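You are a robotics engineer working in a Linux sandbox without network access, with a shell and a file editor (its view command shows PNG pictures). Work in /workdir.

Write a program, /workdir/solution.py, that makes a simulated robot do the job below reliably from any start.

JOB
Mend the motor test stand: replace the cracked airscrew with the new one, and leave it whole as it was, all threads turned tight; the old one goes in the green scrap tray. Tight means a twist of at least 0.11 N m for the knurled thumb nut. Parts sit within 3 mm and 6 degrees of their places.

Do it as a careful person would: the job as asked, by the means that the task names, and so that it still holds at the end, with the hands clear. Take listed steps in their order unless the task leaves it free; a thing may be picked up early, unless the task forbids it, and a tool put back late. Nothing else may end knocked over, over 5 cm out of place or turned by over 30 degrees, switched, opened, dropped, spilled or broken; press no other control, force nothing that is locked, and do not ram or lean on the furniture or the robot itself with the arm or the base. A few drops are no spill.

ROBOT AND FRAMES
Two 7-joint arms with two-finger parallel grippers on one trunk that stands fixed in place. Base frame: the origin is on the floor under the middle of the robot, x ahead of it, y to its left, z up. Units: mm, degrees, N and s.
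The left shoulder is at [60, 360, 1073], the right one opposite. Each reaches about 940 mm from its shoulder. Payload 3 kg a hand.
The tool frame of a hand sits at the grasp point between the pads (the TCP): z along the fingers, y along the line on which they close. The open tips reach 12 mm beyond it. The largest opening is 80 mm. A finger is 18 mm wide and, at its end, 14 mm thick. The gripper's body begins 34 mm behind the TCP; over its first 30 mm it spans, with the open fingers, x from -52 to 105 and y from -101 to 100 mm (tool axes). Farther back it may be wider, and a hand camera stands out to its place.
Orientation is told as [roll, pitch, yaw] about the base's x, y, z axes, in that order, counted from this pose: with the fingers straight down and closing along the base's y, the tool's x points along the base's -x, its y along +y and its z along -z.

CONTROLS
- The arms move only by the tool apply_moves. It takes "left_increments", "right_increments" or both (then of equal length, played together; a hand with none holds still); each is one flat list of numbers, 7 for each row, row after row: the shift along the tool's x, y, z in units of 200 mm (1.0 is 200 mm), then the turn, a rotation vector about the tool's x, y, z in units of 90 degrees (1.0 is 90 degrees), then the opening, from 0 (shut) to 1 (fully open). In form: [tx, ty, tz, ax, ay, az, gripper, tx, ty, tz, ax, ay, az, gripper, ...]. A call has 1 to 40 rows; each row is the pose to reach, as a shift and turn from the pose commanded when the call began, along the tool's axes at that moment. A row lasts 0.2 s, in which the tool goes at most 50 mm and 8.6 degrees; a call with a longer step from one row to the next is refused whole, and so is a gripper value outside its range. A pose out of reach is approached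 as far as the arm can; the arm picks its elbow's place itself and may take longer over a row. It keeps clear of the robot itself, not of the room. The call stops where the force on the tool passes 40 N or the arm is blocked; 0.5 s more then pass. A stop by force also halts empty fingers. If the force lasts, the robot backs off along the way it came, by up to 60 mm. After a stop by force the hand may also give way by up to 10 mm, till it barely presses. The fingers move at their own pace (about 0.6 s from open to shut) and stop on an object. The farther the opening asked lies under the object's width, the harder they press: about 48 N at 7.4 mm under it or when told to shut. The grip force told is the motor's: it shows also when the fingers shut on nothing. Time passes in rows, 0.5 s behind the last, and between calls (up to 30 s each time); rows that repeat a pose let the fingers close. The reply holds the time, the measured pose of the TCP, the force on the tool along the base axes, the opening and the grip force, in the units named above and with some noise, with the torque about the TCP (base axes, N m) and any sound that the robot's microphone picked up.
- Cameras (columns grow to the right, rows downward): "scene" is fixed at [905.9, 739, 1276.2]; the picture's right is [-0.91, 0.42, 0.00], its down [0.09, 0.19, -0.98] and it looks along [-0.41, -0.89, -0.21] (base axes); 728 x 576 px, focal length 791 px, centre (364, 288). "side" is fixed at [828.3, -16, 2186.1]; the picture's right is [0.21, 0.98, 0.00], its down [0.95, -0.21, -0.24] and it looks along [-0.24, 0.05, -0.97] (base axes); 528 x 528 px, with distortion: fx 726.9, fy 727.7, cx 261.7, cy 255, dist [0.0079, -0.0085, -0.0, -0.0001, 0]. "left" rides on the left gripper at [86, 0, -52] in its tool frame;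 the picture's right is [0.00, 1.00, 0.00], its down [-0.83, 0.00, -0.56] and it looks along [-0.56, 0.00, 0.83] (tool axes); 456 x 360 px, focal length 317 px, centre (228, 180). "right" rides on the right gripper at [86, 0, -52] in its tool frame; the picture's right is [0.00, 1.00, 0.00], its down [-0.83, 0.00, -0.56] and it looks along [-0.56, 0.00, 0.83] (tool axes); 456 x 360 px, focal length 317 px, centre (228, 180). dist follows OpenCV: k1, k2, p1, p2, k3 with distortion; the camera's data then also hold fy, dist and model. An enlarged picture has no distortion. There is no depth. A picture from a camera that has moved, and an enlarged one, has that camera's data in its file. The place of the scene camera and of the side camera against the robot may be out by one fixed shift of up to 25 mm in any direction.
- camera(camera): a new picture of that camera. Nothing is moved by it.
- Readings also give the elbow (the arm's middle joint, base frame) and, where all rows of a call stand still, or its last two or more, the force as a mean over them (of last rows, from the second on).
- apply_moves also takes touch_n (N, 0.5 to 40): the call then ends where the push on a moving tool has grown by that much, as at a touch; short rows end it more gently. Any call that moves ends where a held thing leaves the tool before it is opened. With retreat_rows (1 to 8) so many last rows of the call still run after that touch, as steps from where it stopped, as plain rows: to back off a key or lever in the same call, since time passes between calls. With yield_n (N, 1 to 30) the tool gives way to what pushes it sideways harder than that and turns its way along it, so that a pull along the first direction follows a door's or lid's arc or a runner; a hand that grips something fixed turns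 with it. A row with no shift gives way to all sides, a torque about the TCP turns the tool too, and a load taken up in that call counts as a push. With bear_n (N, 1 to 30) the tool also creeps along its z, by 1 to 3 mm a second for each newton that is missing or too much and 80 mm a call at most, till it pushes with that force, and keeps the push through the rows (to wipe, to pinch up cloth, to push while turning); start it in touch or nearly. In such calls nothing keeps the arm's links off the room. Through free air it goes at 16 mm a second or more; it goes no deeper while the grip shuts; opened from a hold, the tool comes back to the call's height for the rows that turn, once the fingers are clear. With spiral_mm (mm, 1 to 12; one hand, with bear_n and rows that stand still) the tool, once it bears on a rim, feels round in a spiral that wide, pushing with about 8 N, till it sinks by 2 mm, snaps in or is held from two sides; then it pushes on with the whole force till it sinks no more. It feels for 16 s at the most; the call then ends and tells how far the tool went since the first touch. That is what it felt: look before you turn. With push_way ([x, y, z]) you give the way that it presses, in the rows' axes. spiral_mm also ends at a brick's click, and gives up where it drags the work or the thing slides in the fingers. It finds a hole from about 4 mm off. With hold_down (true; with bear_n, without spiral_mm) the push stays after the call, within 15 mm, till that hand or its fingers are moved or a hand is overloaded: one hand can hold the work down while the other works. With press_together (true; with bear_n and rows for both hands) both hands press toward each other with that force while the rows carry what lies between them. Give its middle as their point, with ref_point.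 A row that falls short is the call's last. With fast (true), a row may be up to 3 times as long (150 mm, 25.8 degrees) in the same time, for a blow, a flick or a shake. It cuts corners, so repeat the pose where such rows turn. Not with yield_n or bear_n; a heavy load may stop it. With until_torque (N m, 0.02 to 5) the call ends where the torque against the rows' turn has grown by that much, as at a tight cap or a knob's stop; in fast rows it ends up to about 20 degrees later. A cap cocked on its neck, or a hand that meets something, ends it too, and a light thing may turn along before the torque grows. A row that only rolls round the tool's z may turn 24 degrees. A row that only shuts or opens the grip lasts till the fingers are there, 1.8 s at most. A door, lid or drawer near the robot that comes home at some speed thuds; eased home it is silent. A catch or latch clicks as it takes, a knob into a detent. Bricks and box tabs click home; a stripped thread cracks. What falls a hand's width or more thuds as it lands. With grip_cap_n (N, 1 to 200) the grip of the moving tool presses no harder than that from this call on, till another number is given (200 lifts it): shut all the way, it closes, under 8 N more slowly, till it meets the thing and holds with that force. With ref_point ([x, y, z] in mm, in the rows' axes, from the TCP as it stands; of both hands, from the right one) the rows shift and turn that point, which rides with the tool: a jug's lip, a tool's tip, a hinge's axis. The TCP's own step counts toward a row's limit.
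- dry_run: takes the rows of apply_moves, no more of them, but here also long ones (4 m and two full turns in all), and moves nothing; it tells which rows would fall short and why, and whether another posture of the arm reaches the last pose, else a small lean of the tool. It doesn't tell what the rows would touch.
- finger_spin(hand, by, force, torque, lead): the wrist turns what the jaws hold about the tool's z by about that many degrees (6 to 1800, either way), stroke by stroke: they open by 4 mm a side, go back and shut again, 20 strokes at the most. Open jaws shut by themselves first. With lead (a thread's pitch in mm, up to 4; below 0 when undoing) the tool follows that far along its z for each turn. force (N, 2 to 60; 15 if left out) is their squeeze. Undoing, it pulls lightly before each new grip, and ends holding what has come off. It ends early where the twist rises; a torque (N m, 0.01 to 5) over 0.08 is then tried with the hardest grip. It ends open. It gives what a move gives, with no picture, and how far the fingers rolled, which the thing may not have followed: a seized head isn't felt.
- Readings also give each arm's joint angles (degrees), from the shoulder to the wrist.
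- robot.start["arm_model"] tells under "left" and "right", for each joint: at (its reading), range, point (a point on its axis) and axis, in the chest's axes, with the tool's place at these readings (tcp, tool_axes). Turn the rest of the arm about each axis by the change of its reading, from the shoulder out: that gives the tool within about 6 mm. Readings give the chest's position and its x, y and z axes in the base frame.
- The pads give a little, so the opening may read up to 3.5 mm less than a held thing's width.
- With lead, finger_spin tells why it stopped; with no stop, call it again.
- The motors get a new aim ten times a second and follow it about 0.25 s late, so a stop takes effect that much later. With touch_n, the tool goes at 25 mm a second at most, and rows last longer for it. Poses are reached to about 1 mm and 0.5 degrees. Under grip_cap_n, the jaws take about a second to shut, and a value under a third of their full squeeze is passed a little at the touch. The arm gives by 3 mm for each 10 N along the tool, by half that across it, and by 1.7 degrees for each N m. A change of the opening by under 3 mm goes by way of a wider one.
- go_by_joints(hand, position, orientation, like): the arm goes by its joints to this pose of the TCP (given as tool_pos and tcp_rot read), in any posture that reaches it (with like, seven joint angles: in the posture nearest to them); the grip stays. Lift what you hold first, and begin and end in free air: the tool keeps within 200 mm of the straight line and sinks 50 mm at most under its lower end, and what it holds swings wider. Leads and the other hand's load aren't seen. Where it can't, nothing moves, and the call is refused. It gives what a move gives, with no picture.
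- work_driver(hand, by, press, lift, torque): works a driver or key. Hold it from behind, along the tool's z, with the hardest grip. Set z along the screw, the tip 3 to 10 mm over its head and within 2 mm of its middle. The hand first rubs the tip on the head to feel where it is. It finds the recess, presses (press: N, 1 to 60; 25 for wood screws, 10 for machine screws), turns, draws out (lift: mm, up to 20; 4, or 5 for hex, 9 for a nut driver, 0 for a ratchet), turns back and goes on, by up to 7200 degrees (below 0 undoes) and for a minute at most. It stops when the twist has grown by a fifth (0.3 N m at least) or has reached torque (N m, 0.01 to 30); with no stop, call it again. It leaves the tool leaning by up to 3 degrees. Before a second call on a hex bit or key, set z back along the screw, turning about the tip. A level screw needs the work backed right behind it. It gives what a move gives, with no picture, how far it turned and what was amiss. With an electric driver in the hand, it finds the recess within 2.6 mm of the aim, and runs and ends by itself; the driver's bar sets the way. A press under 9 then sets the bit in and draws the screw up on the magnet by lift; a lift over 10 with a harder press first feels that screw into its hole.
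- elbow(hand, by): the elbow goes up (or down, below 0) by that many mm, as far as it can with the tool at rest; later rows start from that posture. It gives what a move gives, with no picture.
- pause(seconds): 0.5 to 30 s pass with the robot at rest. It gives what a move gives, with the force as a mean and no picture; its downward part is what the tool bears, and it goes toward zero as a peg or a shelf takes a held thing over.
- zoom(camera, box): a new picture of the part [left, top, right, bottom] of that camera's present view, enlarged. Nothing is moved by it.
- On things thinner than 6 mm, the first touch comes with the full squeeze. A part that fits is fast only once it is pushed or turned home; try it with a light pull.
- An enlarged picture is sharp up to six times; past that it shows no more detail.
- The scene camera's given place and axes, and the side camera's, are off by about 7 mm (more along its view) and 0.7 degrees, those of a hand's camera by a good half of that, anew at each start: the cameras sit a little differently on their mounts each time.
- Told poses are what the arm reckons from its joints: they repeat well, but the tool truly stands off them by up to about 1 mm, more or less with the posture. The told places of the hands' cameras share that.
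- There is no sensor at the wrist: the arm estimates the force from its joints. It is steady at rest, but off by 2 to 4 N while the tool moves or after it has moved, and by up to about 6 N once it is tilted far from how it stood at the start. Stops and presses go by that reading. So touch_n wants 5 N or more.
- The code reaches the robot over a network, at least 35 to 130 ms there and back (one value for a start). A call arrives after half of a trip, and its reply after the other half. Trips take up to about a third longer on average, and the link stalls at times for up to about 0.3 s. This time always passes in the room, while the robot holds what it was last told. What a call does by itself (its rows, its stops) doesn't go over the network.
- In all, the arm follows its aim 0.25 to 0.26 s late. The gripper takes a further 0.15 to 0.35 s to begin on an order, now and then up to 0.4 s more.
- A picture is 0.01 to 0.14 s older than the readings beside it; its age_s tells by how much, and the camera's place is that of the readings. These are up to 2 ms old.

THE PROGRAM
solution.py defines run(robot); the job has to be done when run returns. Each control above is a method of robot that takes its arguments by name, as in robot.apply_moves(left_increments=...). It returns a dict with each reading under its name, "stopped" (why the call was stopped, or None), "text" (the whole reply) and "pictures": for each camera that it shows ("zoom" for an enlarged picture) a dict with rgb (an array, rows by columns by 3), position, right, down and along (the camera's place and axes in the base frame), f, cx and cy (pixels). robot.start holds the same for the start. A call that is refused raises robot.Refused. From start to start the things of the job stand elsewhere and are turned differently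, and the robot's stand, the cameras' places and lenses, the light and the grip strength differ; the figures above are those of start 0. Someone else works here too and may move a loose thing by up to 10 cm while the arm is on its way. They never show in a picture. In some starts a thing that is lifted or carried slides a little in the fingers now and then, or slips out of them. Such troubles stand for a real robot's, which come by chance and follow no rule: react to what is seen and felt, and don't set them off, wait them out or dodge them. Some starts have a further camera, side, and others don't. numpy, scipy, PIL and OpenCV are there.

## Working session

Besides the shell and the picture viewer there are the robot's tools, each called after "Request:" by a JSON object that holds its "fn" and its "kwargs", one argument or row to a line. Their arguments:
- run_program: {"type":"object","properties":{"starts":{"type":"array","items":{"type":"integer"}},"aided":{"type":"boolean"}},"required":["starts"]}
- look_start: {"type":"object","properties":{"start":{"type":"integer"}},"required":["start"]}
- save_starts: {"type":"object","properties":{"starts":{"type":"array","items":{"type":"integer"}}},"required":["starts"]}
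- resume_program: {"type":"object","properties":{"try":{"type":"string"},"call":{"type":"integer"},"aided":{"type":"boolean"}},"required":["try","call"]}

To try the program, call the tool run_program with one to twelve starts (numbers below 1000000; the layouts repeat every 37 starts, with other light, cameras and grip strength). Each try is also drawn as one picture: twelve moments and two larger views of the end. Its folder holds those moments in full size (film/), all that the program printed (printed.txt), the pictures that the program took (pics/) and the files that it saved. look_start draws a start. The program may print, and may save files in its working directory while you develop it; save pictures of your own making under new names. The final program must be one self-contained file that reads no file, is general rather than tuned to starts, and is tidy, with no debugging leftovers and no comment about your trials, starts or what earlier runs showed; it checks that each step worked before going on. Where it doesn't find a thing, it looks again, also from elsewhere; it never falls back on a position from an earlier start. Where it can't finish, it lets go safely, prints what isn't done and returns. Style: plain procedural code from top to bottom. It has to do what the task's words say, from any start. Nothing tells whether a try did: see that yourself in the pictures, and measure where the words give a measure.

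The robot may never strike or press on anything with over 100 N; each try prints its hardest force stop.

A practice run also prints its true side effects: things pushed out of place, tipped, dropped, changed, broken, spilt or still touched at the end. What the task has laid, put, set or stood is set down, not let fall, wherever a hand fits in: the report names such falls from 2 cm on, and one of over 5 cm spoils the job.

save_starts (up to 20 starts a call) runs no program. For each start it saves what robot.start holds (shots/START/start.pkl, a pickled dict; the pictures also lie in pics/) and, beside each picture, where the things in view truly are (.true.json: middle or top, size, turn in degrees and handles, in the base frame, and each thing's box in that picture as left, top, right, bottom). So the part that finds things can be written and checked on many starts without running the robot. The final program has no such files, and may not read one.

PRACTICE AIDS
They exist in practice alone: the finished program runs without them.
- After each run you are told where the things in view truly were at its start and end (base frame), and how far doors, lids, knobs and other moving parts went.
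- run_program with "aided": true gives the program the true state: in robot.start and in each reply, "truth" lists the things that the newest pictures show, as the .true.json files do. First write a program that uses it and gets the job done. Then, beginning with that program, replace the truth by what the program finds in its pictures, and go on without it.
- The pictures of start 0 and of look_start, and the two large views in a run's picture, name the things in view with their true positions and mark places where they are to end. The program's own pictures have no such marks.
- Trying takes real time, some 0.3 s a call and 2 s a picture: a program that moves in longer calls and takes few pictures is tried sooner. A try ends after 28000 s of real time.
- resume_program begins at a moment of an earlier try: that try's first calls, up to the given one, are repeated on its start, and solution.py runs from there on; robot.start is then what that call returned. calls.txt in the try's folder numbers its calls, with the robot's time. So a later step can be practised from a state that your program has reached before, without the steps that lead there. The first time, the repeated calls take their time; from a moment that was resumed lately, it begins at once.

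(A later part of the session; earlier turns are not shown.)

```bash
cd /workdir && grep -n "STATE" runs/041_start151/log.txt; awk '/STATE 8 /,/STATE 10 /' runs/041_start151/log.txt | cut -c1-200 | head -150
```

```text
36:STATE 1 take_off_spinner 41.0
65:STATE 2 take_off_nut 81.9
106:STATE 3 scrap_old_airscrew 328.5
108:STATE 4 take_off_nut 328.5
150:STATE 5 fit_new_airscrew 355.5
165:STATE 6 fit_new_airscrew 363.3
223:STATE 7 fit_nut 421.6
255:STATE 8 fit_nut 473.1
291:STATE 9 fit_nut 548.2
327:STATE 10 fit_nut 875.3
364:STATE 11 fit_nut 933.0
402:STATE 12 fit_nut 984.3
419:STATE 13 fit_nut 1013.7
431:STATE 14 fit_nut 1039.5
STATE 8 fit_nut 473.1
>> fit_nut
>> search new airscrew
  < search -> True @[609.5 105.1 971.4] R(114.7,1.00)
>> search thumb nut
     l 480.3 [638.1, 211.6, 1048.2] [0.3, 0.0, -4.9] F [0.6, 1.1, 0.0] j15,9,0 o 34.9 g 0.0   
     l 482.1 [638.2, 211.6, 1048.1] [0.3, 0.0, -4.9] F [1.9, 0.9, 0.3] j15,9,0 o 80.0 g 0.0   
   view 27 left
     l 486.4 [715.5, 276.7, 1047.6] [0.2, -0.3, -95.1] F [0.4, 1.5, 1.7] j2,20,5 o 80.0 g 0.1   
   view 28 left
  < spot (view27,view28) thumb nut -> True @[710.4 205.  877.6] R(31.2,0.00)
   truth [710. 204. 878.] rel [100.   98.7  10.4] -60.0 tilt 90
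  < search -> True @[710.4 205.  877.6] R(31.2,0.00)
>> fetch thumb nut ([610.  105.3 984.1],R(-0.0,1.00))
  < route thumb nut ([610.  105.3 984.1],R(-0.0,1.00)) -> ({hand=left cost=5.82 pick=G(y31 p35 l-55 s0 c2.95) put=G(y25 p-55 l-55 s0 c2.85)},None) @[710.4 205.  877.6] R(31.2,0.00)
>> pick left thumb nut G(y31 p35 l-55 s0 c2.95)
     l 511.6 [715.1, 220.3, 1044.2] [0.4, 35.0, 31.4] F [1.1, -2.1, -0.4] j7,48,-3 o 37.2 g 0.0   
     l 517.3 [730.6, 216.5, 925.5] [-0.3, 35.0, 31.0] F [1.7, -0.1, 1.2] j7,56,-3 o 37.2 g 0.1 {'touch_n': 10}  
   view 29 left
  < confirm view29 thumb nut -> True @[709.8 204.3 877.6] R(30.0,0.00)
  < look_closely left thumb nut G(y31 p35 l-55 s0 c2.95) -> True @[709.8 204.3 877.6] R(30.0,0.00)
     l 521.7 [709.4, 204.4, 884.8] [0.3, 35.0, 30.4] F [0.8, 0.3, 1.3] j11,53,-6 o 37.2 g 0.1 {'touch_n': 10}  
  < reach_down left thumb nut G(y30 p35 l-55 s0 c2.95) -> True @[709.8 204.3 877.6] R(30.0,0.00)
     l 523.5 [709.4, 204.4, 884.7] [0.3, 35.0, 30.4] F [1.2, 0.2, 0.8] j11,53,-6 o 19.1 g 38.8 {'grip_cap_n': 40}  
  load [-4.3 -0.3  5.7] tilt 90.0 yaw 30.0
     l 525.6 [729.2, 215.8, 925.1] [-0.2, 35.0, 29.6] F [1.3, 0.5, 3.1] j8,56,-6 o 19.1 g 38.9   [([730.0, 216.0, 918.0], -60.0, 90)]
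  < pick -> True @[709.8 204.3 877.6] R(30.0,0.00)
  < fetch -> {hand=left cost=5.82 pick=G(y30 p35 l-55 s0 c2.95) put=G(y25 p-55 l-55 s0 c2.85)} @[709.8 204.3 877.6] R(30.0,0.00)
>> slide_on left G(y25 p-55 l-55 s0 c2.85) 8
     l 530.9 [604.2, 102.1, 1051.9] [0.1, -54.9, 25.1] F [-2.2, -0.3, 0.4] j44,3,-10 o 19.1 g 39.8   [([611.0, 105.0, 1053.0], 8.0, 180)]
     l 537.2 [604.3, 102.0, 987.5] [0.1, -55.2, 25.2] F [-0.5, -0.6, 1.4] j95,22,-66 o 19.1 g 39.6 {'touch_n': 6} ["stopped in row 28 (left hand): the force on the tool changed by as much as was asked
     l 544.3 [604.0, 102.7, 987.2] [-1.5, -55.4, 25.2] F [-2.9, 1.5, 0.9] j97,24,-69 o 19.1 g 39.0 {'bear_n': 8, 'spiral_mm': 3.5, 'push_way': [0.821149209133704, -0.00099608257848266, 0.5707126984381
  < slide_on -> True
     l 545.9 [604.6, 103.3, 986.4] [-1.6, -55.4, 25.3] F [-1.0, 0.2, 0.6] j97,24,-69 o 35.1 g 0.2   
     l 548.2 [574.5, 90.0, 1035.7] [0.2, -55.2, 24.7] F [-2.2, 0.5, -0.4] j110,9,-76 o 35.1 g 0.0   
  < fit_nut -> False
STATE 9 fit_nut 548.2
>> fit_nut
>> search new airscrew
  < search -> True @[609.5 105.1 971.4] R(114.7,1.00)
>> search thumb nut
  < search -> True @[610.  105.3 987.5] R(-0.0,1.00)
>> grasp_nut
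     l 552.7 [609.4, 105.8, 1081.8] [-0.2, -0.1, -64.9] F [0.1, 1.3, -1.1] j136,-51,-88 o 37.0 g 0.0   
     l 554.5 [610.1, 104.6, 1060.4] [-0.2, -0.1, -64.8] F [-0.7, 0.2, 1.6] j137,-51,-89 o 37.0 g 0.1 {'touch_n': 10}  
   view 30 left
  < confirm view30 thumb nut -> True @[609.7 104.8 984.1] R(-0.0,1.00)
  < look_closely left thumb nut G(y-65 p0 l0 s0 c0.00) -> True @[609.7 104.8 984.1] R(-0.0,1.00)
     l 559.5 [610.2, 106.2, 990.8] [0.3, 0.0, -65.3] F [0.3, 2.3, 1.3] j137,-55,-95 o 37.0 g 0.1 {'touch_n': 10}  
  < reach_down left thumb nut G(y-65 p0 l0 s0 c0.00) -> True @[610.  105.3 984.1] R(-0.0,1.00)
  < grasp_nut -> G(y-65 p0 l0 s0 c0.00)
     l 561.0 [610.3, 106.3, 990.9] [0.3, 0.0, -65.3] F [-0.2, 0.8, 0.7] j137,-55,-95 o 37.0 g 0.0 {'grip_cap_n': 200}  
     l 614.6 [609.7, 106.3, 991.1] [-0.4, 0.3, 113.6] F [0.0, 1.7, -0.1] j137,-61,-91 o 29.8 g 0.0 {'hand': 'left', 'by': 900, 'force': 15, 'torque': 0.2, 'lead': 1.0} ['fingers rolled: 900.0', 'strok
     l 615.6 [610.3, 105.7, 994.3] [0.2, 0.0, 113.6] F [-0.4, 0.7, 1.4] j137,-61,-91 o 32.8 g 0.0   
     l 617.1 [610.3, 105.7, 994.3] [0.2, 0.0, 113.6] F [0.1, 1.1, 1.9] j137,-61,-91 o 32.8 g 0.0 {'grip_cap_n': 200}  
     l 678.7 [610.4, 105.6, 993.3] [0.2, -0.4, 113.8] F [-0.3, -1.4, -0.2] j137,-61,-91 o 29.6 g 0.0 {'hand': 'left', 'by': 900, 'force': 25, 'torque': 0.2, 'lead': 1.0} ['fingers rolled: 900.0', 'str
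     l 679.8 [610.5, 105.4, 994.8] [0.1, 0.1, 113.8] F [-0.6, 0.3, 0.4] j137,-61,-91 o 32.5 g 0.0   
     l 681.2 [610.5, 105.4, 994.8] [0.1, 0.1, 113.8] F [-0.1, 1.0, 0.3] j137,-61,-91 o 32.5 g 0.0 {'grip_cap_n': 200}  
     l 744.0 [610.5, 105.9, 994.5] [0.4, 0.6, 113.6] F [0.8, 0.0, 1.8] j137,-61,-91 o 29.4 g 0.0 {'hand': 'left', 'by': 900, 'force': 30, 'torque': 0.2, 'lead': 1.0} ['fingers rolled: 900.0', 'strokes
     l 745.6 [609.6, 105.0, 994.3] [0.1, 0.1, 113.6] F [0.7, 0.7, -0.4] j137,-61,-91 o 32.5 g 0.1   
     l 747.0 [609.6, 105.0, 994.3] [0.1, 0.1, 113.6] F [0.0, 0.4, -0.8] j137,-61,-91 o 32.5 g 0.0 {'grip_cap_n': 200}  
     l 808.2 [610.1, 105.4, 994.3] [-0.4, 0.6, 113.4] F [0.1, 0.9, -0.3] j137,-61,-91 o 29.4 g 0.1 {'hand': 'left', 'by': 900, 'force': 45, 'torque': 0.2, 'lead': 1.0} ['fingers rolled: 900.0', 'strok
     l 809.8 [610.2, 105.7, 994.5] [0.2, 0.3, 113.4] F [0.0, 0.9, 0.5] j137,-61,-91 o 32.3 g 0.1   
     l 811.3 [610.2, 105.7, 994.5] [0.2, 0.3, 113.4] F [-0.2, 0.9, 0.2] j137,-61,-91 o 32.3 g 0.1 {'grip_cap_n': 200}  
     l 872.6 [610.1, 106.2, 994.1] [0.6, 0.9, 113.6] F [-0.7, 0.2, -1.3] j136,-61,-91 o 29.4 g 0.1 {'hand': 'left', 'by': 900, 'force': 45, 'torque': 0.2, 'lead': 1.0} ['fingers rolled: 900.0', 'strok
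     l 873.6 [610.2, 104.9, 994.3] [-0.1, 0.0, 113.7] F [0.7, 1.2, 1.5] j137,-60,-91 o 32.3 g 0.1   
     l 875.3 [610.0, 105.3, 1043.5] [-0.1, 0.0, 113.7] F [0.1, -0.4, -0.8] j137,-58,-87 o 32.3 g 0.0   
   view 31 left
  < is_seated left thumb nut -> True @[609.9 105.2 983.6] R(114.7,1.00)
   view 32 left
  < is_seated left new airscrew -> False @[610.5 105.5 970. ] R(116.7,1.00)
  < fit_nut -> False
STATE 10 fit_nut 875.3
```

```bash
cd /workdir && cat parts/f_handle.py parts/g_steps.py
```

```text
# ---------------------------------------------------------------- picking up and setting down

def aim_at(hand, part, place, grip):
    """Note the grip that the hand is going for, to be ruled out if the arm does not get there."""
    make_way(hand)
    job.aim = part, (place, hand, grip)


def look_closely(hand, part, grip):
    """Bring the open hand just over a part and look; True if it is where it was last seen, or that place is hidden."""
    aim, bore, back = part.pos, part.rot[:, 2], approach(part, part.pos, part.rot, grip)[0]
    aim_at(hand, part, aim, grip)
    job.arms[hand].opening = part.width + 18
    legs = legs_over(hand, back, grip.yaw, grip.pitch)
    if legs:
        go(hand, *legs)
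    if move(hand, (back, 5, grip.yaw, grip.pitch), touch_n=10) or np.linalg.norm(tcp(hand) - back) > 4:
        part.bad_grips.append((aim, hand, grip))
        return False
    view = take_view(hand)
    if confirm(view, part):
        return np.linalg.norm(part.pos - aim) < 5 and part.rot[:, 2] @ bore > 0.95
    part.decoys.append(aim)
    hidden = clearance(np.linspace(aim, view.eye, 20)[4:], part).min() < 4
    if not hidden:
        part.bad_grips.append((aim, hand, grip))
    return hidden


def reach_down(hand, part, grip):
    """Lower the open fingers round a part; False, with the hand drawn back, if they meet something."""
    grip.yaw = heading(part, part.rot, grip.yaw) + grip.skew
    back, over, point = approach(part, part.pos, part.rot, grip)
    width = span(part, grip.skew)
    cramped = (any(apart(place, part.pos) < 10 for place, _, _ in part.bad_grips)
               or finger_room(part, point, tool_rotation(grip.yaw, grip.pitch), width + 18) < 2)
    set_fingers(hand, width + (7 if cramped and not on_shaft(part.pos) else 18))
    move(hand, (back, 5, grip.yaw, grip.pitch), (over, 5), (point, 4), touch_n=10)
    if np.linalg.norm(tcp(hand) - point) > 4:
        give_up_grip(hand, part, grip)
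        return False
    return True


def give_up_grip(hand, part, grip):
    part.bad_grips.append((part.pos, hand, grip))
    back, over, _ = approach(part, part.pos, part.rot, grip)
    go(hand, (at_height(tcp(hand), max(tcp(hand)[2], over[2])), 10), (back, 15))


def pick(hand, part, grip):
    """Grip a part and lift it off what it rests on; False if it has to be looked at again."""
    if not (look_closely(hand, part, grip) and reach_down(hand, part, grip)):
        return False
    least, most = part.width - abs(grip.skew) / 7, span(part, grip.skew)
    set_fingers(hand, max(least - 9, 0), grip_cap_n=40)
    if not least - 3.5 < job.reply[hand + '_opening'] < most + 3.5:
        set_fingers(hand, most + 12)
        give_up_grip(hand, part, grip)
        return False
    take_hold(hand, part, grip)
    back, over, _ = approach(part, part.pos, part.rot, grip)
    if on_shaft(part.pos):
        lift_off_shaft(hand)
    else:
        go(hand, (at_height(tcp(hand), over[2]), 6), (back, 15))
    return True


def take_hold(hand, part, grip):
    arm = job.arms[hand]
    arm.held, arm.grip, arm.gripped = part, grip, job.reply[hand + '_opening']
    part.known, part.laid, part.decoys = False, False, []
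    note_load(hand, part.pos, part.rot)
    arm.offset[1] = 0


def lift_off_shaft(hand):
    """Draw the held part up off the shaft; if it holds fast, let it go and doubt that the nut is off."""
    part, top = job.arms[hand].held, at_height(tcp(hand), clear_height(hand, job.arms[hand].pitch))
    if 'force' in move(hand, (top, 5), touch_n=part.pull):
        let_go(hand, 16)
        job.nut.pos, job.nut.rot, job.nut.known = stand_point(NUT_SEAT), np.eye(3), False
        raise Setback(f'The {part.name} holds fast on the shaft.')
    if tcp(hand)[2] < top[2] - 4:
        go(hand, (top, 5))


def measure_load(hand):
    """See how the held part sits in the fingers now."""
    part, rot = job.arms[hand].held, pose(hand)[1]
    freedoms = [shift(5 * rot[:, 0]), shift(1.5 * rot[:, 1]), shift(6 * rot[:, 2]), twist(10 * rot[:, 1])]
    freedoms += [twist(14 * rot[:, 2])] if part.length else []
    seen, seen_rot, score = fit([take_view(hand)], part.outline, *load_pose(hand), freedoms)
    if score > 0.3:
        note_load(hand, seen, seen_rot)


def let_go(hand, opening):
    """Open the fingers and draw the hand back to where its camera shows the part."""
    arm = job.arms[hand]
    part, arm.held = arm.held, None
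    part.pos, part.rot = load_pose(hand)
    set_fingers(hand, arm.gripped + opening)
    over = tcp(hand) + (26 if on_shaft(part.pos) else 8) * UP
    go(hand, (over, 10), (over - 40 * pose(hand)[1][:, 2], 15))


def set_down(hand, pos, rot, grip, opening=16):
    """Lower the held part until it bears at pos, and let go; False, still holding it, if it meets something else."""
    part, tool = job.arms[hand].held, tool_rotation(grip.yaw, grip.pitch)
    point = pos - tool @ job.arms[hand].offset
    back = point + 10 * UP - 26 * tool[:, 2]
    aim_at(hand, part, pos, grip)
    travel(hand, back, grip.yaw, grip.pitch)
    stop = move(hand, (point + 10 * UP, 5), (point - 8 * UP, 2), touch_n=6)
    if not stop or np.linalg.norm(tcp(hand) - point) > 9:
        go(hand, (back, 10))
        return False
    let_go(hand, opening)
    part.pos, part.rot, part.laid = at_height(part.pos, pos[2]), rot, True
    confirm(take_view(hand), part)
    return True


def set_aside(hand, first=None):
    """Put the held part down on the first free place that the hand can serve and that proves free."""
    part, tried = job.arms[hand].held, []
    for pos, rot in ([first] if first else []) + [place[1:] for place in free_places(part)]:
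        if all(apart(pos, other) > 40 for other in tried) and len(tried) < 4:
            grip = best_put(hand, pos, rot)
            if grip is not None:
                if set_down(hand, pos, rot, grip):
                    return
                tried.append(pos)
    raise Failed(f'there is no room to set the {part.name} down')


def lower_here(hand):
    """Lower the held part onto whatever is under it, and let go."""
    move(hand, (at_height(tcp(hand), job.bench), 3), touch_n=6)
    let_go(hand, 16)


def fetch(part, goal):
    """Pick a part up so that it can go to the goal, and return the plan; None if it has only been made easier."""
    if awkwardness(part, part.pos) > AWKWARD and (drag_clear(part) if part.length else uncover(part)):
        return None
    plan, place = route(part, goal)
    if not pick(plan.hand, part, plan.pick):
        return None
    if place:
        set_aside(plan.hand, place)
        return None
    return plan


def best_slide(part, tool):
    """The shift over the bench that frees a part best and has room for the hand on it; None if none helps."""
    hand = (part.above + 12) * UP + HAND_FRONT @ tool.T
    blades = np.outer(np.linspace(-part.length, part.length, 13), part.rot[:, 0])
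    slides = [(awkwardness(part, part.pos) - 1, None)]
    for way, distance in itertools.product(ring(1, 0, 16)[1:], (8, 16, 25, 35, 50, 70)):
        path = part.pos + np.outer(np.linspace(8, distance, 6), way)
        if clearance(path, part).min() > 8 and clearance(path[:, None] + hand, part).min() > 0:
            brushing = (8 - clearance(path[-1] + blades, part).min()).clip(0) / 8
            cost = awkwardness(part, path[-1]) + brushing + 2 * unseen(path)[-1] + distance / 50
            slides.append((cost, distance * way))
    return min(slides, key=lambda slide: slide[0])[1]


def drag_clear(part):
    """Press the shut fingers on a hemmed-in airscrew's hub and slide it clear; False if that is no help."""
    top = thing(part.name, width=-7, leans=(0, -20, 20, -30, 30), pos=part.pos + part.above * UP, radius=9)
    top.bad_grips = part.bad_grips
    presses = [(way.cost, hand, way) for hand, ways in all_grips(top, top.pos, top.rot).items() for way in ways]
    if on_shaft(part.pos) or not presses:
        return False
    _, hand, grip = min(presses, key=lambda press: press[0])
    slide = best_slide(part, tool_rotation(grip.yaw, grip.pitch))
    if slide is not None and look_closely(hand, part, grip):
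        _, over, point = approach(top, part.pos + part.above * UP, top.rot, grip)
        set_fingers(hand, 0, grip_cap_n=40)
        if move(hand, (over, 5), (point - 8 * UP, 2), touch_n=5) and tcp(hand)[2] < point[2] + 3:
            move(hand, (tcp(hand) + slide, 2), bear_n=8, push_way=(-UP @ pose(hand)[1]).tolist())
        else:
            part.bad_grips.append((part.pos, hand, grip))
        go(hand, (tcp(hand) + 10 * UP - 30 * pose(hand)[1][:, 2], 10), within=8)
        part.pos, part.known = at_height(tcp(hand), part.pos[2]), False
    return slide is not None


def uncover(part):
    """Swing the new airscrew's blades away from over a part; False if that is no help."""
    new, rot, costs = job.new, job.new.rot, {}
    if not sits_true(new):
        return False
    for turn in (0, -45, 45, 90):
        new.rot = turned(turn) @ rot
        costs[turn] = awkwardness(part, part.pos) + 1.5 * bool(turn) + abs(turn) / 200
    new.rot, turn = rot, min(costs, key=costs.get)
    if turn:
        swing_airscrew(job.blade_yaw + turn)
    return bool(turn)


def swing_airscrew(yaw):
    """Slacken the nut if it is tight, and turn the new airscrew to that heading with the fingers astride a blade."""
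    new, hand = job.new, job.main_hand
    if job.tight:
        if grasp_nut() is None:
            return
        job.tight = False
        turn_nut(hand, -360, 30, 0.4)
    start = yaw_of(new.rot)
    turns = np.linspace(start, nearest(yaw, start, 180), 8)
    arcs = [stand_point(new.seat + 7) + turned(turns + blade) @ [70, -4.4, 0] for blade in (0, 180)]
    arc = min(arcs, key=lambda points: apart(points, shoulder(hand)).max())
    yaws = turns + nearest(turns.mean(), MID_YAW[hand], 180) - turns.mean()
    travel(hand, arc[0] + 25 * UP, yaws[0])
    set_fingers(hand, 36)
    if not move(hand, (arc[0], 4), touch_n=8):
        set_fingers(hand, 20)
        move(hand, *[(point, 5, wrist, 0) for point, wrist in zip(arc[1:], yaws[1:])], touch_n=10)
        set_fingers(hand, 36)
    go(hand, (tcp(hand) + 25 * UP, 10))
    new.known = False


def turn_over(hand):
    """Turn the held airscrew over: the other hand pinches a blade and twists it round between the opened fingers."""
    arm, part, other = job.arms[hand], job.arms[hand].held, HANDS[hand == 'left']
    attitude = -90 * SIDE[hand], arm.grip.lean
    travel(hand, in_reach(hand, stand_point(230) + [-80, -30, 0], tool_rotation(*attitude)), *attitude)
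    measure_load(hand)
    hub, rot = load_pose(hand)
    rot = rot @ turned(0 if rot[1, 0] * SIDE[other] > 0 else 180)
    blade, across = rot[:, 0], SIDE[hand] * rot @ -BLADE_NORMAL
    tool, pinch, clear = np.stack([np.cross(blade, across), across, -blade], 1), hub + 71 * blade, hub + 150 * blade
    twists = [tool @ turned(turn * SIDE[other]) for turn in (0, 90, 180)]
    set_fingers(other, 30)
    try:
        glide(other, clear, tool, 25)
        glide(other, pinch, tool, 8)
        set_fingers(other, 0, grip_cap_n=25)
        arm.held = None
        set_fingers(hand, 70)
        for twisted in twists[1:]:
            glide(other, pinch, twisted, 8)
        arm.held = part
        note_load(hand, hub, rot @ turned(0, 0, 180))
        set_fingers(hand, part.width - 9)
    finally:
        set_fingers(other, 30)
        glide(other, clear, pose(other)[1], 8)
        glide(other, clear, twists[1], 8)
        glide(other, clear, tool, 8)
        glide(other, rest_place(other), tool_rotation(0), 25)
    measure_load(hand)


def slide_on(hand, grip, force):
    """Lower the held part over the shaft and push it as far as it goes; False if it does not go on."""
    arm, pitch = job.arms[hand], grip.pitch
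    aim_at(hand, arm.held, stand_point(arm.held.seat), grip)
    for _ in range(3):
        point = stand_point(arm.held.seat) - tool_rotation(grip.yaw, pitch) @ arm.offset
        travel(hand, at_height(point, clear_height(hand, pitch)), grip.yaw, pitch, within=1.2)
        move(hand, (point - 5 * UP, 2.5), touch_n=6)
        for _ in range(2):
            stop = stay(hand, bear_n=force, spiral_mm=3.5, push_way=(-UP @ pose(hand)[1]).tolist())
            if 'sank' in stop and tcp(hand)[2] < point[2] + arm.held.play:
                return True
        lift_off_shaft(hand)
        measure_load(hand)
        pitch -= nearest(tilt_of(load_pose(hand)[1], grip.yaw), 0, arm.held.period)
    return False


def is_seated(hand, part):
    """Look at a part on the shaft: is it down on its seat?"""
    view = take_view(hand)
    freedoms = [shift(7 * UP), shift(1.5 * view.axes[0])] + ([twist(8 * UP)] if part.length else [])
    part.pos, part.rot, score = fit([view], part.outline, stand_point(part.seat + 1), turned(job.blade_yaw), freedoms)
    part.known = score > 0.28
    return sits_true(part)


def grasp_nut():
    """Put the open fingers round the nut on the shaft, straight from above; return the grip, or None."""
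    nut, hand = job.nut, job.main_hand
    ways = grips(hand, nut, nut.pos, np.eye(3))
    grip = min(ways[ways.lean == 0], key=lambda way: way.cost, default=None)
    if grip is None or not look_closely(hand, nut, grip) or not on_shaft(nut.pos):
        return None
    nut.pos = at_height(job.stand.pos, max(nut.pos[2], job.bench + NUT_SEAT))
    return grip if reach_down(hand, nut, grip) else None


def turn_nut(hand, by, force, torque):
    """One run of finger strokes on the nut; tell why it stopped."""
    arm = job.arms[hand]
    arm.held = None
    stay(hand, grip_cap_n=200)
    lead = THREAD_PITCH if by > 0 else -THREAD_PITCH
    stop = order(hand, 'finger_spin', hand=hand, by=by, force=force, torque=torque, lead=lead)
    arm.yaw, arm.opening = wrist_yaw(hand), job.nut.width + 14
    return stop


# ---------------------------------------------------------------- the steps

def take_off_spinner():
    spinner = job.spinner
    find(spinner)
    if on_shaft(spinner.pos):
        plan, place = route(spinner)
        if pick(plan.hand, spinner, plan.pick):
            set_aside(plan.hand, place)
    return spinner.known and not on_shaft(spinner.pos)


def take_off_nut():
    nut, hand = job.nut, job.main_hand
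    find(nut)
    if on_shaft(nut.pos):
        place = route(nut)[1]
        grip = grasp_nut()
        if grip is None or not unscrew_nut(hand, grip):
            return False
        set_aside(hand, place)
    return nut.known and not on_shaft(nut.pos)


def unscrew_nut(hand, grip):
    """Spin the nut off its thread, turn the wrist back and lift the nut clear."""
    nut, offset = job.nut, job.nut.pos - tcp(hand)
    for by, force in [(-360, 30)] + [(-1080, 15)] * 4:
        if 'come off' in turn_nut(hand, by, force, 0.4):
            nut.pos = tcp(hand) + offset[2] * UP
            take_hold(hand, nut, grip)
            set_fingers(hand, nut.width - 9, grip_cap_n=40)
            go(hand, (at_height(tcp(hand), job.bench + SHAFT_TOP + nut.below - offset[2]), 2))
            go(hand, (tcp(hand), 2, grip.yaw, 0))
            lift_off_shaft(hand)
            return True
        go(hand, (at_height(job.stand.pos, tcp(hand)[2]), 5), within=1)
    return False


def scrap_old_airscrew():
    old, tray = job.old, job.tray
    persist(take_off_nut)
    find(tray)
    find(job.new)
    if search(old) and lies_in_tray(old) and (old.laid or len(old.bad_grips) > 4 or awkwardness(old, old.pos) > 15):
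        return True
    if not sits_true(job.new) and (not old.known or not on_shaft(old.pos) and awkwardness(old, old.pos) > AWKWARD):
        persist(fit_new_airscrew)       # which may lie over the old one, or in the hand's way
        old.known = False
        return False
    find(old)
    bed = (TRAY_FLOOR + old.below) * UP
    plan = fetch(old, (tray.pos + bed, tray.rot))
    if not plan:
        return False
    hand, grip = plan.hand, plan.put
    aim_at(hand, old, tray.pos + bed, grip)
    travel(hand, approach(old, tray.pos + bed, tray.rot, grip)[0], grip.yaw, grip.pitch)
    if confirm_tray(take_view(hand)):
        grip.yaw = heading(old, tray.rot, grip.yaw)
        if set_down(hand, tray.pos + bed, turned(grip.yaw, 0 if old.rot[2, 2] > 0 else 180), grip, opening=8):
            return old.known and confirm_tray(take_view(hand)) and lies_in_tray(old)
    tray.known = False
    return False


def fit_new_airscrew():
    new = job.new
    find(new)
    if sits_true(new):
        return True
    plan = fetch(new, (stand_point(new.seat), turned(job.blade_yaw)))
    if not plan:
        return False
    hand = plan.hand
    if new.rot[2, 2] < 0 and plan.pick.lean <= 5:
        turn_over(hand)
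    if load_pose(hand)[1][2, 2] < 0 or not slide_on(hand, plan.put, 10):
        return False
    measure_load(hand)
    error = nearest(yaw_of(load_pose(hand)[1]) - job.blade_yaw, 0, 180)
    if abs(error) > 1.5:
        move(hand, (tcp(hand) + 2 * UP, 1, wrist_yaw(hand) - error, job.arms[hand].pitch))
        move(hand, (tcp(hand) - 5 * UP, 1), touch_n=5)
    let_go(hand, 16)
    return is_seated(hand, new)


def fit_nut():
    nut, hand = job.nut, job.main_hand
    find(job.new)
    find(nut)
    if on_shaft(nut.pos) and nut.rot[2, 2] > 0:
        if not sits_true(job.new):
            swing_airscrew(job.blade_yaw)
            return False
        if grasp_nut() is None:
            return False
    else:
        plan = fetch(nut, (stand_point(nut.seat), np.eye(3)))
        if not plan or not slide_on(plan.hand, plan.put, 8):
            return False
        if plan.hand != hand or plan.put.pitch != 0 or not sits_true(job.new):
            let_go(plan.hand, 16)
            nut.pos, nut.rot, nut.known = at_height(job.stand.pos, nut.pos[2]), np.eye(3), True
            return False
    for force in (15, 25, 30, 45, 45):
        stop = turn_nut(hand, 900, force, TIGHT)
        if stop:
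            break
        go(hand, (stand_point(nut.seat + 10.5), 5), within=1)
    job.tight = 'torque asked for' in stop
    go(hand, (stand_point(nut.seat + 60), 15))
    seated = [is_seated(hand, part) for part in (nut, job.new)]
    if seated[0] and not job.tight:
        print('The thumb nut turns on its seat without gripping; it is taken to be upside down.')
        nut.rot = turned(0, 180)
    return all(seated) and job.tight


def fit_spinner():
    spinner = job.spinner
    find(job.new)
    find(spinner)
    plan = fetch(spinner, (stand_point(spinner.seat), np.eye(3)))
    if not plan:
        return False
    if not job.tight:
        persist(fit_nut)
        return False
    job.heard = ''
    if not slide_on(plan.hand, plan.put, 14):
        return False
    let_go(plan.hand, 18)
    return is_seated(plan.hand, spinner) and 'snap' in job.heard


def persist(step):
    """Do a step until its own check passes, each time from empty hands, and in another way if an arm was blocked."""
    blocks = 0
    for _ in range(GOES):
        try:
            for hand in HANDS:
                if job.arms[hand].held:
                    set_aside(hand)
            if step():
                return
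        except Setback as trouble:
            print(trouble)
        except Blocked as trouble:
            blocks += 1
            if blocks > 4 or not job.aim:
                raise
            print(f'Trying another way: {trouble}.')
            (part, grip), job.aim = job.aim, None
            part.bad_grips += [grip] * 4
    raise Failed(f'it did not work in {GOES} goes')


def withdraw():
    """Set down whatever is still held and take both hands away."""
    for hand, action in itertools.product(HANDS, (set_aside, lower_here, rest)):
        try:
            if job.arms[hand].held or action is rest and not job.arms[hand].resting:
                action(hand)
        except (Failed, Setback, job.robot.Refused) as trouble:
            print(f'Trouble in withdrawing the {hand} hand: {trouble}')


def thing(name, **facts):
    """The record of a thing.

    It reaches below and above its position, and sideways by radius from a rectangle that extends by
    length and breadth each way.  A part rests at one of its tilts, may be held at any of its leans,
    serves as well when pitched by its period, is on the shaft when within play of its seat, and
    comes off it with less than its pull.
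    """
    usual = dict(length=0, breadth=0, below=0, above=0, seat=0, tilts=(0,), period=180, pull=18,
                 pos=None, rot=np.eye(3), known=False, laid=False)
    return SimpleNamespace(**{**usual, **facts}, name=name, decoys=[], bad_grips=[])


def begin(robot):
    job.robot, job.reply, job.heard, job.tight, job.aim = robot, robot.start, '', False, None
    job.bench = 1026.0                  # an upper bound until it is measured
    job.free = np.zeros((CLUTTER_TOP // CELL + 1, 2 * SPACE // CELL + 1, 2 * SPACE // CELL + 1), bool)
    job.arms = {hand: SimpleNamespace(yaw=wrist_yaw(hand), pitch=0, opening=80, held=None, resting=False,
                                      camera=CAMERA_PLACE, calibrated=False) for hand in HANDS}
    airscrew = dict(outline=airscrew_outline, guesses=airscrew_guesses, least_score=0.33, radius=14, length=76,
                    below=5.5, above=5.5, width=18, seat=AIRSCREW_SEAT, play=5, tilts=(0, 180), leans=range(-15, 31, 5))
    job.old = thing('cracked airscrew', shade=0.5, **airscrew)
    job.new = thing('new airscrew', shade=1.05, **airscrew)
    job.spinner = thing('spinner', outline=spinner_outline, guesses=round_guesses, colour=is_red, profile=SPINNER,
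                        least_score=0.36, radius=14, below=12, above=25, width=27, seat=SPINNER_SEAT, play=7,
                        tilts=(0, 106), leans=range(-180, 180, 5), period=360, pull=35)
    job.nut = thing('thumb nut', outline=nut_outline, guesses=round_guesses, colour=is_brass, profile=NUT,
                    least_score=0.3, radius=10, below=7.5, above=6.5, width=18.7, seat=NUT_SEAT, play=14,
                    tilts=(0, 90), leans=range(-180, 180, 5), period=360)
    job.tray = thing('scrap tray', outline=tray_outline, guesses=tray_guesses, least_score=0.15,
                     radius=3.5, length=104, breadth=34, above=25)
    job.things = [job.old, job.new, job.spinner, job.nut, job.tray]
    job.stand, job.peg = thing('post', radius=32, above=59), thing('peg', radius=8, above=35)
    job.fixtures = [job.peg, job.stand, thing('foot', radius=52, above=7), thing('motor', radius=18, above=98),
                    thing('shaft', radius=10, above=SHAFT_TOP)]


def run(robot):
    begin(robot)
    steps = [('find the stand, the new airscrew and the tray', survey),
             ('take the spinner off', take_off_spinner),
             ('take the thumb nut off', take_off_nut),
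             ('lay the cracked airscrew in the scrap tray', scrap_old_airscrew),
             ('fit the new airscrew', fit_new_airscrew),
             ('screw the thumb nut tight', fit_nut),
             ('push the spinner on', fit_spinner)]
    try:
        while steps:
            persist(steps[0][1])
            steps.pop(0)
        print('The stand is mended.')
    except (Failed, robot.Refused) as trouble:
        print(f'Stopped: {trouble}. Not done: ' + '; '.join(name for name, _ in steps) + '.')
    withdraw()
```

```bash
cd /workdir && sed -n 327,368p runs/041_start151/log.txt | cut -c1-260; grep -n "" runs/041_start151/printed.txt | tail -20 | cut -c1-200; ls runs/041_start151 | head -80 | tr '\n' ' '
```

```text
STATE 10 fit_nut 875.3
>> fit_nut
>> search new airscrew
     l 877.6 [579.9, 108.4, 1058.8] [0.1, 0.2, 80.5] F [-0.1, 2.3, 1.5] j146,-98,-59 o 32.3 g 0.0   
     l 879.9 [579.7, 108.1, 1058.9] [0.1, 0.1, 80.5] F [-0.6, 0.1, 1.0] j146,-98,-59 o 79.8 g 0.1   
   view 33 left
     l 881.2 [578.9, 107.6, 1059.0] [0.1, 0.0, 80.5] F [0.6, 0.4, 0.3] j146,-98,-59 o 79.8 g 0.1   
     l 882.0 [577.5, 107.9, 1060.1] [0.1, 0.0, 79.9] F [0.7, 0.1, -1.4] j146,-98,-59 o 79.8 g 0.0   
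     l 882.9 [577.5, 107.9, 1060.0] [0.1, 0.0, 80.0] F [0.5, 0.3, -1.0] j146,-98,-59 o 79.8 g 0.1   
     l 883.8 [577.5, 107.9, 1060.0] [0.1, 0.0, 80.0] F [0.1, 0.6, -0.2] j146,-98,-59 o 79.8 g 0.1   
     l 884.6 [577.5, 107.8, 1060.0] [0.1, 0.0, 80.0] F [0.2, 0.5, -0.5] j146,-98,-59 o 79.8 g 0.0   
     l 885.5 [577.5, 107.8, 1060.0] [0.1, 0.0, 80.0] F [-0.2, 0.8, -0.2] j146,-98,-59 o 79.8 g 0.1   
   view 34 left
  < spot (view33,view34) new airscrew -> False @[610.5 105.5 970. ] R(116.7,1.00)
   truth [610. 105. 971.] rel [ -0.   -0.3 103.4] -8.0 tilt 0
  < spot (view34,view33) new airscrew -> False @[610.5 105.5 970. ] R(116.7,1.00)
   truth [610. 105. 971.] rel [ -0.   -0.3 103.4] -8.0 tilt 0
     l 899.5 [577.5, 107.8, 1060.0] [0.1, 0.0, 80.0] F [-0.4, 1.3, 0.3] j146,-98,-59 o 79.8 g 0.1   
     l 900.4 [577.5, 107.8, 1060.0] [0.1, 0.0, 80.0] F [-0.4, 1.0, 0.9] j146,-98,-59 o 79.8 g 0.1   
     l 901.3 [577.5, 107.8, 1060.0] [0.1, 0.0, 80.0] F [-0.7, 1.2, 1.1] j146,-98,-59 o 79.8 g 0.1   
     l 902.1 [577.5, 107.8, 1060.0] [0.1, 0.0, 80.0] F [-0.8, 1.4, 1.2] j146,-98,-59 o 79.8 g 0.3   
     l 903.0 [577.5, 107.8, 1060.0] [0.1, 0.0, 80.0] F [-0.8, 1.6, 0.7] j146,-98,-59 o 79.8 g 0.0   
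     l 903.9 [577.5, 107.8, 1060.0] [0.1, 0.0, 80.0] F [-1.2, 1.7, 0.4] j146,-98,-59 o 79.8 g 0.1   
   view 35 left
  < spot (view34,view35) new airscrew -> False @[610.5 105.5 970. ] R(116.7,1.00)
   truth [610. 105. 971.] rel [ -0.   -0.3 103.4] -8.0 tilt 0
  < spot (view35,view34) new airscrew -> False @[610.5 105.5 970. ] R(116.7,1.00)
   truth [610. 105. 971.] rel [ -0.   -0.3 103.4] -8.0 tilt 0
     l 918.3 [578.1, 87.8, 1066.2] [0.2, 0.0, 79.5] F [0.4, 1.2, -1.3] j149,-96,-60 o 79.8 g 0.0   
   view 36 left
  < spot (view35,view36) new airscrew -> False @[610.5 105.5 970. ] R(116.7,1.00)
   truth [610. 105. 971.] rel [ -0.   -0.3 103.4] -8.0 tilt 0
  < spot (view36,view35) new airscrew -> False @[610.5 105.5 970. ] R(116.7,1.00)
   truth [610. 105. 971.] rel [ -0.   -0.3 103.4] -8.0 tilt 0
     l 931.3 [577.3, 89.7, 1066.7] [0.1, 0.1, 79.0] F [1.0, 0.7, -0.3] j150,-98,-58 o 79.8 g 0.1   
     l 932.2 [577.3, 89.7, 1066.7] [0.1, 0.0, 79.0] F [2.3, 1.2, 0.0] j150,-98,-58 o 79.8 g 0.2   
     l 933.0 [577.3, 89.7, 1066.7] [0.1, 0.0, 79.0] F [2.4, 1.5, -0.1] j150,-98,-58 o 79.8 g 0.0   
STATE 11 fit_nut 933.0
>> fit_nut
>> search new airscrew
     l 933.9 [577.2, 89.7, 1066.7] [0.1, 0.0, 79.0] F [2.3, 1.4, 0.5] j150,-98,-58 o 79.8 g 0.1   
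   view 37 left
1:The thumb nut turns on its seat without gripping; it is taken to be upside down.
2:Trying another way: the left arm does not get to [ 430.  430. 1092.].
3:Trying another way: the left arm does not get to [ 622.  139. 1101.].
4:Trying another way: the left arm does not get to [ 575.   89. 1120.].
5:Trying another way: the left arm does not get to [ 581.  116. 1120.].
6:Stopped: the left arm does not get to [ 595.  138. 1101.]. Not done: screw the thumb nut tight; push the spinner on.
7:Trouble in withdrawing the left hand: the left arm does not get to [ 430.  430. 1092.]
8:t 1067.7 real 1231 views 38
calls.txt film film.png log.txt pics printed.txt solution.py st01.pkl st02.pkl st03.pkl st04.pkl st05.pkl st06.pkl st07.pkl st08.pkl st09.pkl st10.pkl st11.pkl st12.pkl st13.pkl st14.pkl view001.pkl view002.pkl view003.pkl view004.pkl view005.pkl view006.pkl view007.pkl view008.pkl view009.pkl view010.pkl view011.pkl view012.pkl view013.pkl view014.pkl view015.pkl view016.pkl view017.pkl view018.pkl view019.pkl view020.pkl view021.pkl view022.pkl view023.pkl view024.pkl view025.pkl view026.pkl view027.pkl view028.pkl view029.pkl view030.pkl view031.pkl view032.pkl view033.pkl view034.pkl view035.pkl view036.pkl view037.pkl view038.pkl 
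```

```bash
cd /workdir && cat parts/d_plan.py parts/e_find.py
```

```text
# ---------------------------------------------------------------- choosing grips and places

def clearance(points, part):
    """How far points are from the nearest known thing at their height, other than this part."""
    gaps = np.full(points.shape[:-1], 99.0)
    for other in job.things + job.fixtures:
        if other.name != part.name and other.known:
            rise = points[..., 2] - other.pos[2]
            beside = (rise < other.above + 2) & (rise > -other.below - 25)
            offset = (points[beside] - other.pos) @ turned(yaw_of(other.rot))
            beyond = np.abs(offset[:, :2]) - [other.length, other.breadth]
            gap = apart(beyond.clip(0), 0) - other.radius
            if other is job.tray and lies_in_tray(part):
                gap = np.maximum(gap, -beyond.max(1))
            gaps[beside] = np.minimum(gaps[beside], gap)
    return gaps


def finger_room(part, point, tool, opening):
    """How far the ends of the fingers, this far open at this pose, are from other things."""
    ends = np.concatenate([FINGER_ENDS * [1, thickness, 1] for thickness in (0.1, 9, 18)])
    ends = ends + np.multiply.outer(opening / 2, np.sign(ends) * [0, 1, 0])
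    return clearance(np.expand_dims(point, -2) + ends @ np.swapaxes(tool, -1, -2), part).min(-1)


def unseen(points):
    """Which points are low enough to meet clutter, and have not been seen with bare bench behind them."""
    cells = ((points - job.stand.pos + [SPACE, SPACE, 0]) / CELL).round().astype(int)
    column, row, level = np.moveaxis(cells.clip(0, np.array(job.free.shape[::-1]) - 1), -1, 0)
    return ~job.free[level, row, column] & (points[..., 2] < job.bench + CLUTTER_TOP)


def is_bare(pos):
    """Has bare bench been seen under this point?"""
    return not unseen(at_height(pos, job.bench))


def approach(part, pos, rot, grip):
    """The TCP's way to a grip: a point back along the fingers, one straight over the grip, and the grip itself."""
    tool, underside = tool_rotation(grip.yaw, grip.pitch), pos - rest_height(part, rot) * UP
    raised = underside[2] > job.bench + 13
    tips = part.radius - 8 if is_lying(rot) else 2.5 if raised else 1.5
    height = tips - (FINGER_ENDS @ tool[..., 2, :].T).min(0)
    point = underside + np.multiply.outer(height, UP)
    over = point + (26 if raised else 8) * UP
    return over - 40 * tool[..., 2], over, point


def heading(part, rot, yaw):
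    """The yaw nearest to this one at which the fingers close across a part's blades and across its bore."""
    return nearest(yaw_of(rot), yaw, 180) if part.length or is_lying(rot) else yaw


def grips(hand, part, pos, rot):
    """All ways for a hand to hold a part in this pose, each with a cost that tells how awkward it is.

    The lean of a grip is the hand's pitch against the part, and its skew is how far from square it
    takes a lying part, which only serves to bring that nearer.
    """
    yaws = {round(heading(part, rot, MID_YAW[hand] + turn), 3) for turn in range(-180, 180, 15)}
    tilts = {yaw: tilt_of(rot, yaw) for yaw in yaws}
    skews = range(-60, 91, 30) if is_lying(rot) and not part.length else (0,)
    ways = [(yaw + skew, nearest(lean + tilts[yaw], 0, part.period), lean, skew, 0.0)
            for yaw, lean, skew in itertools.product(yaws, part.leans, skews)]
    ways = np.rec.fromrecords(ways, names='yaw,pitch,lean,skew,cost')
    tool, (back, over, point) = tool_rotation(ways.yaw, ways.pitch), approach(part, pos, rot, ways)
    usable = ((abs(ways.yaw - MID_YAW[hand]) <= YAW_RANGE) & (abs(ways.pitch) <= 86)
              & (np.maximum(stretch(hand, back, tool), stretch(hand, point, tool)) <= REACH)
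              & (point[:, 2] + (tool[:, 2] @ HAND_FRONT.T).min(1) > job.bench + 4))
    ways, tool, back, over, point = (values[usable] for values in (ways, tool, back, over, point))
    if not len(ways):
        return ways
    stations = [start - depth * tool[..., 2] for start in (point, over) for depth in (0, 30, 60, 90)]
    front = HAND_FRONT @ tool.transpose(0, 2, 1)
    swept = np.concatenate([station[:, None] + front for station in stations + [back + 40 * UP, back + 80 * UP]], 1)
    gap = clearance(swept, part).min(1)
    room = 99 if on_shaft(pos) else finger_room(part, point, tool, span(part, ways.skew) + 7)
    ends = point[:, None] + FINGER_ENDS * [1, 25, 1] @ tool.transpose(0, 2, 1)
    body = np.concatenate([station[:, None] + front for station in (point, back)], 1)
    blind = unseen(body) * (job.bench + CLUTTER_TOP - body[..., 2]) / CLUTTER_TOP
    ways.cost = (3 * (1 - gap.clip(0, 25) / 25) ** 2 + 3.5 * np.sqrt(blind.mean(1)) + 4 * blind.max(1) ** 3
                 + np.interp(room, [-12, -4, 0, 8], [11, 5, 1, 0]) + unseen(ends).mean(1)
                 + abs(ways.pitch) / 60 + (ways.pitch / 60) ** 2 + np.sqrt(abs(ways.skew)) / 4.5
                 + abs(ways.yaw - MID_YAW[hand]) / 1000 + 0.25 * (hand != job.main_hand)
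                 + (part is job.nut) * (ways.lean != 0))
    failures = np.zeros(len(ways))
    for place, other_hand, grip in part.bad_grips:
        if apart(place, pos) < 10:
            failures += (other_hand == hand) & (abs(ways.yaw - grip.yaw) < 25) & (abs(ways.pitch - grip.pitch) < 12)
            ways.cost += 1.5 * (abs(nearest(ways.yaw - grip.yaw, 0, 180)) < 40)
    ways.cost += 2 * failures
    return ways[(gap > 3) & (failures < 4)]


def all_grips(part, pos, rot):
    return {hand: grips(hand, part, pos, rot) for hand in HANDS}


def least_cost(choices):
    return min(ways.cost.min(initial=20) for ways in choices.values())


def awkwardness(part, pos):
    """The cost of the easiest grip on a part if it lay there."""
    return least_cost(all_grips(part, pos, part.rot))


def same_hold(first, second):
    return (first.lean == second.lean) & (first.skew == second.skew)


def plan_carry(picks, puts):
    """The hand and the grips that take a part most easily from one pose to another; None if no hand can."""
    plans = []
    for hand in HANDS:
        first, second = picks[hand][:, None], puts[hand][None]
        costs = first.cost + second.cost + abs(first.yaw - second.yaw) / 400
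        costs[~same_hold(first, second)] = np.inf
        if np.isfinite(costs).any():
            row, column = np.unravel_index(costs.argmin(), costs.shape)
            plans.append(SimpleNamespace(hand=hand, cost=costs.min(), pick=picks[hand][row], put=puts[hand][column]))
    return min(plans, key=lambda plan: plan.cost, default=None)


def free_places(part):
    """Poses in which a part would rest on bare bench, tilted as little from now as it allows; the roomiest first."""
    tilt = min(part.tilts, key=lambda tilt: abs(np.cos(np.radians(tilt)) - part.rot[2, 2]))
    upright = not part.length and tilt == 0
    spots = plan_grid(job.stand.pos, 240, 10 if upright else 20).reshape(-1, 3)
    around = spots[:, None] + np.concatenate([ring(radius, 0, 16) for radius in (35, 50, 65)])
    costs = (unseen(around) | (clearance(around, part) < 0)).mean(1) + apart(spots, job.stand.pos) / 400
    if not part.length:
        offset = spots - job.stand.pos
        costs += ((80 - SIDE[job.main_hand] * offset[:, 1]).clip(0) / 150 + (45 - clearance(spots, part)).clip(0) / 40
                  + (85 - abs(offset @ turned(job.blade_yaw)[:, 1])).clip(0) / 100)
    reach = part.length or (0 if upright else 15)
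    cover = np.concatenate([ring(radius, 0, 8) + [x, 0, 0] for radius in (8, part.radius + 2)
                            for x in np.unique(np.linspace(-reach, reach, 9))])
    places = []
    for yaw in [0] if upright else range(0, part.period, 15 if part.length else 30):
        points, rot = spots[:, None] + cover @ turned(yaw).T, turned(yaw, tilt)
        free = ~(unseen(points) | (clearance(points, part) < 5)).any(1)
        places += [(cost, pos + rest_height(part, rot) * UP, rot) for cost, pos in zip(costs[free], spots[free])]
    return sorted(places, key=lambda place: place[0])


def route(part, goal=None):
    """The easiest first carry of a part: straight to the goal, or to a free place on the way. Gives plan and place."""
    picks, puts = all_grips(part, part.pos, part.rot), goal and all_grips(part, *goal)
    plan, place = goal and plan_carry(picks, puts), None
    best, least = plan.cost - 1 if plan else np.inf, least_cost(picks) + (least_cost(puts) if goal else 0)
    for cost, pos, rot in free_places(part)[:500]:
        if cost + least > best:
            break
        holds = all_grips(part, pos, rot)
        first, second = plan_carry(picks, holds), goal and plan_carry(holds, puts)
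        if goal:
            cost += second.cost if second else 100 + apart(pos, goal[0]) / 100
        if first and first.cost + cost < best:
            best, plan, place = first.cost + cost, first, (pos, rot)
    if not plan:
        raise Failed(f'no hand can take the {part.name} from where it lies')
    return plan, place


def best_put(hand, pos, rot):
    """The grip at that pose to which the hand can bring what it holds; None if there is none."""
    arm = job.arms[hand]
    ways = grips(hand, arm.held, pos, rot)
    return min(ways[same_hold(ways, arm.grip)], key=lambda way: way.cost + abs(way.yaw - arm.yaw) / 400, default=None)


# ---------------------------------------------------------------- finding

def calibrate_camera(hand):
    """Find where the camera sits on the hand from the fingers in its pictures."""
    arm, places = job.arms[hand], []
    arm.calibrated = True
    for opening in (58, 44, 30, 51, 37, 64):
        set_fingers(hand, opening)
        view, (pos, rot) = take_view(hand), pose(hand)
        outline = finger_outline(job.reply[hand + '_opening'])
        freedoms = [shift(way) for way in view.axes * [[11], [11], [22]]]
        seen, _, score = fit([view], lambda eye: outline, pos, rot, freedoms)
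        place = arm.camera + (pos - seen) @ rot
        agreeing = [other for other in places if np.linalg.norm(other - place) < 1]
        if agreeing and score > 0.3:
            arm.camera = np.mean(agreeing + [place], 0)
            return
        places.append(place)
    raise Failed(f'the {hand} camera does not show its fingers clearly')


def stand_in_view(view):
    """The best match of a red spinner over an airscrew in a picture: position, rotation, score."""
    fits = [(None, None, 0)]
    for way, distance in patches(view, job.spinner):
        if 150 < distance < 500:
            pos, rot, _ = fit_part([view], job.spinner, view.eye + distance * way - 5 * UP, np.eye(3), 6, distance / 4)
            if colour_match(view, job.spinner, pos, rot) > 0.4 and 150 < np.linalg.norm(pos - view.eye) < 500:
                freedoms = [shift(way) for way in (*2 * view.axes[:2], 25 * unit(pos - view.eye))] + [twist(8 * UP)]
                fits += [fit([view], stand_outline, pos, turned(yaw), freedoms) for yaw in range(0, 180, 15)]
    return max(fits, key=lambda result: result[2])


def glimpse_stand():
    """Look over the space ahead from high up until the stand shows; return its spinner's rough pose."""
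    for x, y in [(520, 110), (600, 40), (520, -200), (520, 380), (660, 150)]:
        hand = 'left' if y > 0 else 'right'
        travel(hand, np.array([x, y, clear_height(hand, 0)]), 0)
        set_fingers(hand, 80)
        pos, rot, score = stand_in_view(take_view(hand))
        if score > 0.3:
            return pos, rot
    raise Failed('the test stand is not to be seen')


def measure_stand():
    """Fix the motor's axis, the bench's height and the airscrew's turn from views from all round."""
    pos, rot = glimpse_stand()
    job.bench = pos[2] - SPINNER_SEAT + 15
    job.main_hand = hand = min(HANDS, key=lambda h: stretch(h, pos, tool_rotation(0)) - 60 * SIDE[h])
    views, weights, pulls, yaws = [], [], [], []
    for turn in (90, 0, -90, 45, -45, 135):
        yaw, slack = MID_YAW[hand] + turn, 5 if views else 14
        travel(hand, in_reach(hand, at_height(pos, clear_height(hand, 0)), tool_rotation(yaw)), yaw)
        view = take_view(hand)
        freedoms = [shift(way) for way in slack * np.eye(3)] + [twist(4 * UP)]
        seen, seen_rot, score = fit([view], stand_outline, pos, rot, freedoms)
        if score > 0.3:
            pos, rot = fit_part([view], job.spinner, seen, np.eye(3), 2, 4)[0], seen_rot
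            job.bench, sight = pos[2] - SPINNER_SEAT, unit(pos - view.eye)
            views.append(view)
            weights.append(np.eye(3) - 0.9 * np.outer(sight, sight))
            pulls.append(weights[-1] @ pos)
            yaws.append(yaw_of(rot))
        if len(views) == 3:
            job.stand.pos = np.linalg.solve(sum(weights), sum(pulls)) - SPINNER_SEAT * UP
            job.bench, job.blade_yaw = job.stand.pos[2], np.mean(nearest(np.array(yaws), yaws[0], 180))
            return views
    raise Failed('the test stand cannot be measured')


def survey():
    """Find the stand with its parts, the free bench around it, the new airscrew and the tray."""
    views = measure_stand()
    for part in (job.old, job.nut, job.spinner):
        part.pos, part.rot, part.known = stand_point(part.seat), turned(job.blade_yaw), True
    for other in job.fixtures + [job.new, job.tray]:
        other.pos = job.stand.pos
    for hand, y, yaw in [('left', 130, -100), ('left', 60, 0), ('right', -140, 0)]:
        views.append(view_from_above(hand, job.stand.pos + [0, y, 0], yaw, 280))
    for view in views:
        note_free_space(view)
    for other in (job.new, job.tray):
        spot(views[-1:], other)
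        find(other)
    job.peg.pos = at_height(job.new.pos, job.bench)
    for fixture in job.fixtures:
        fixture.known = True
    return True


def search(part):
    """Unless its place is known, look for a part from several sides around where it last was, then farther off."""
    if part.known:
        return True
    for offset in [(0, 0, 0), (0, -170, 0), (0, 170, 0), (150, 0, 0)]:
        target, views = at_height(part.pos, job.bench) + offset, []
        hand = min(HANDS, key=lambda h: stretch(h, target, tool_rotation(0)) + 60 * job.arms[h].resting)
        for turn in (60, -30, -120, 140):
            views.append(view_from_above(hand, target, MID_YAW[hand] + turn * SIDE[hand], 230 if part.length else 180))
            note_free_space(views[-1])
            if len(views) > 1 and (spot(views[-2:], part) or spot(views[:-3:-1], part)):
                return True
    doubts, part.decoys = part.decoys, []
    return bool(doubts) and search(part)


def find(part):
    if not search(part):
        raise Failed(f'the {part.name} is not to be found')
```

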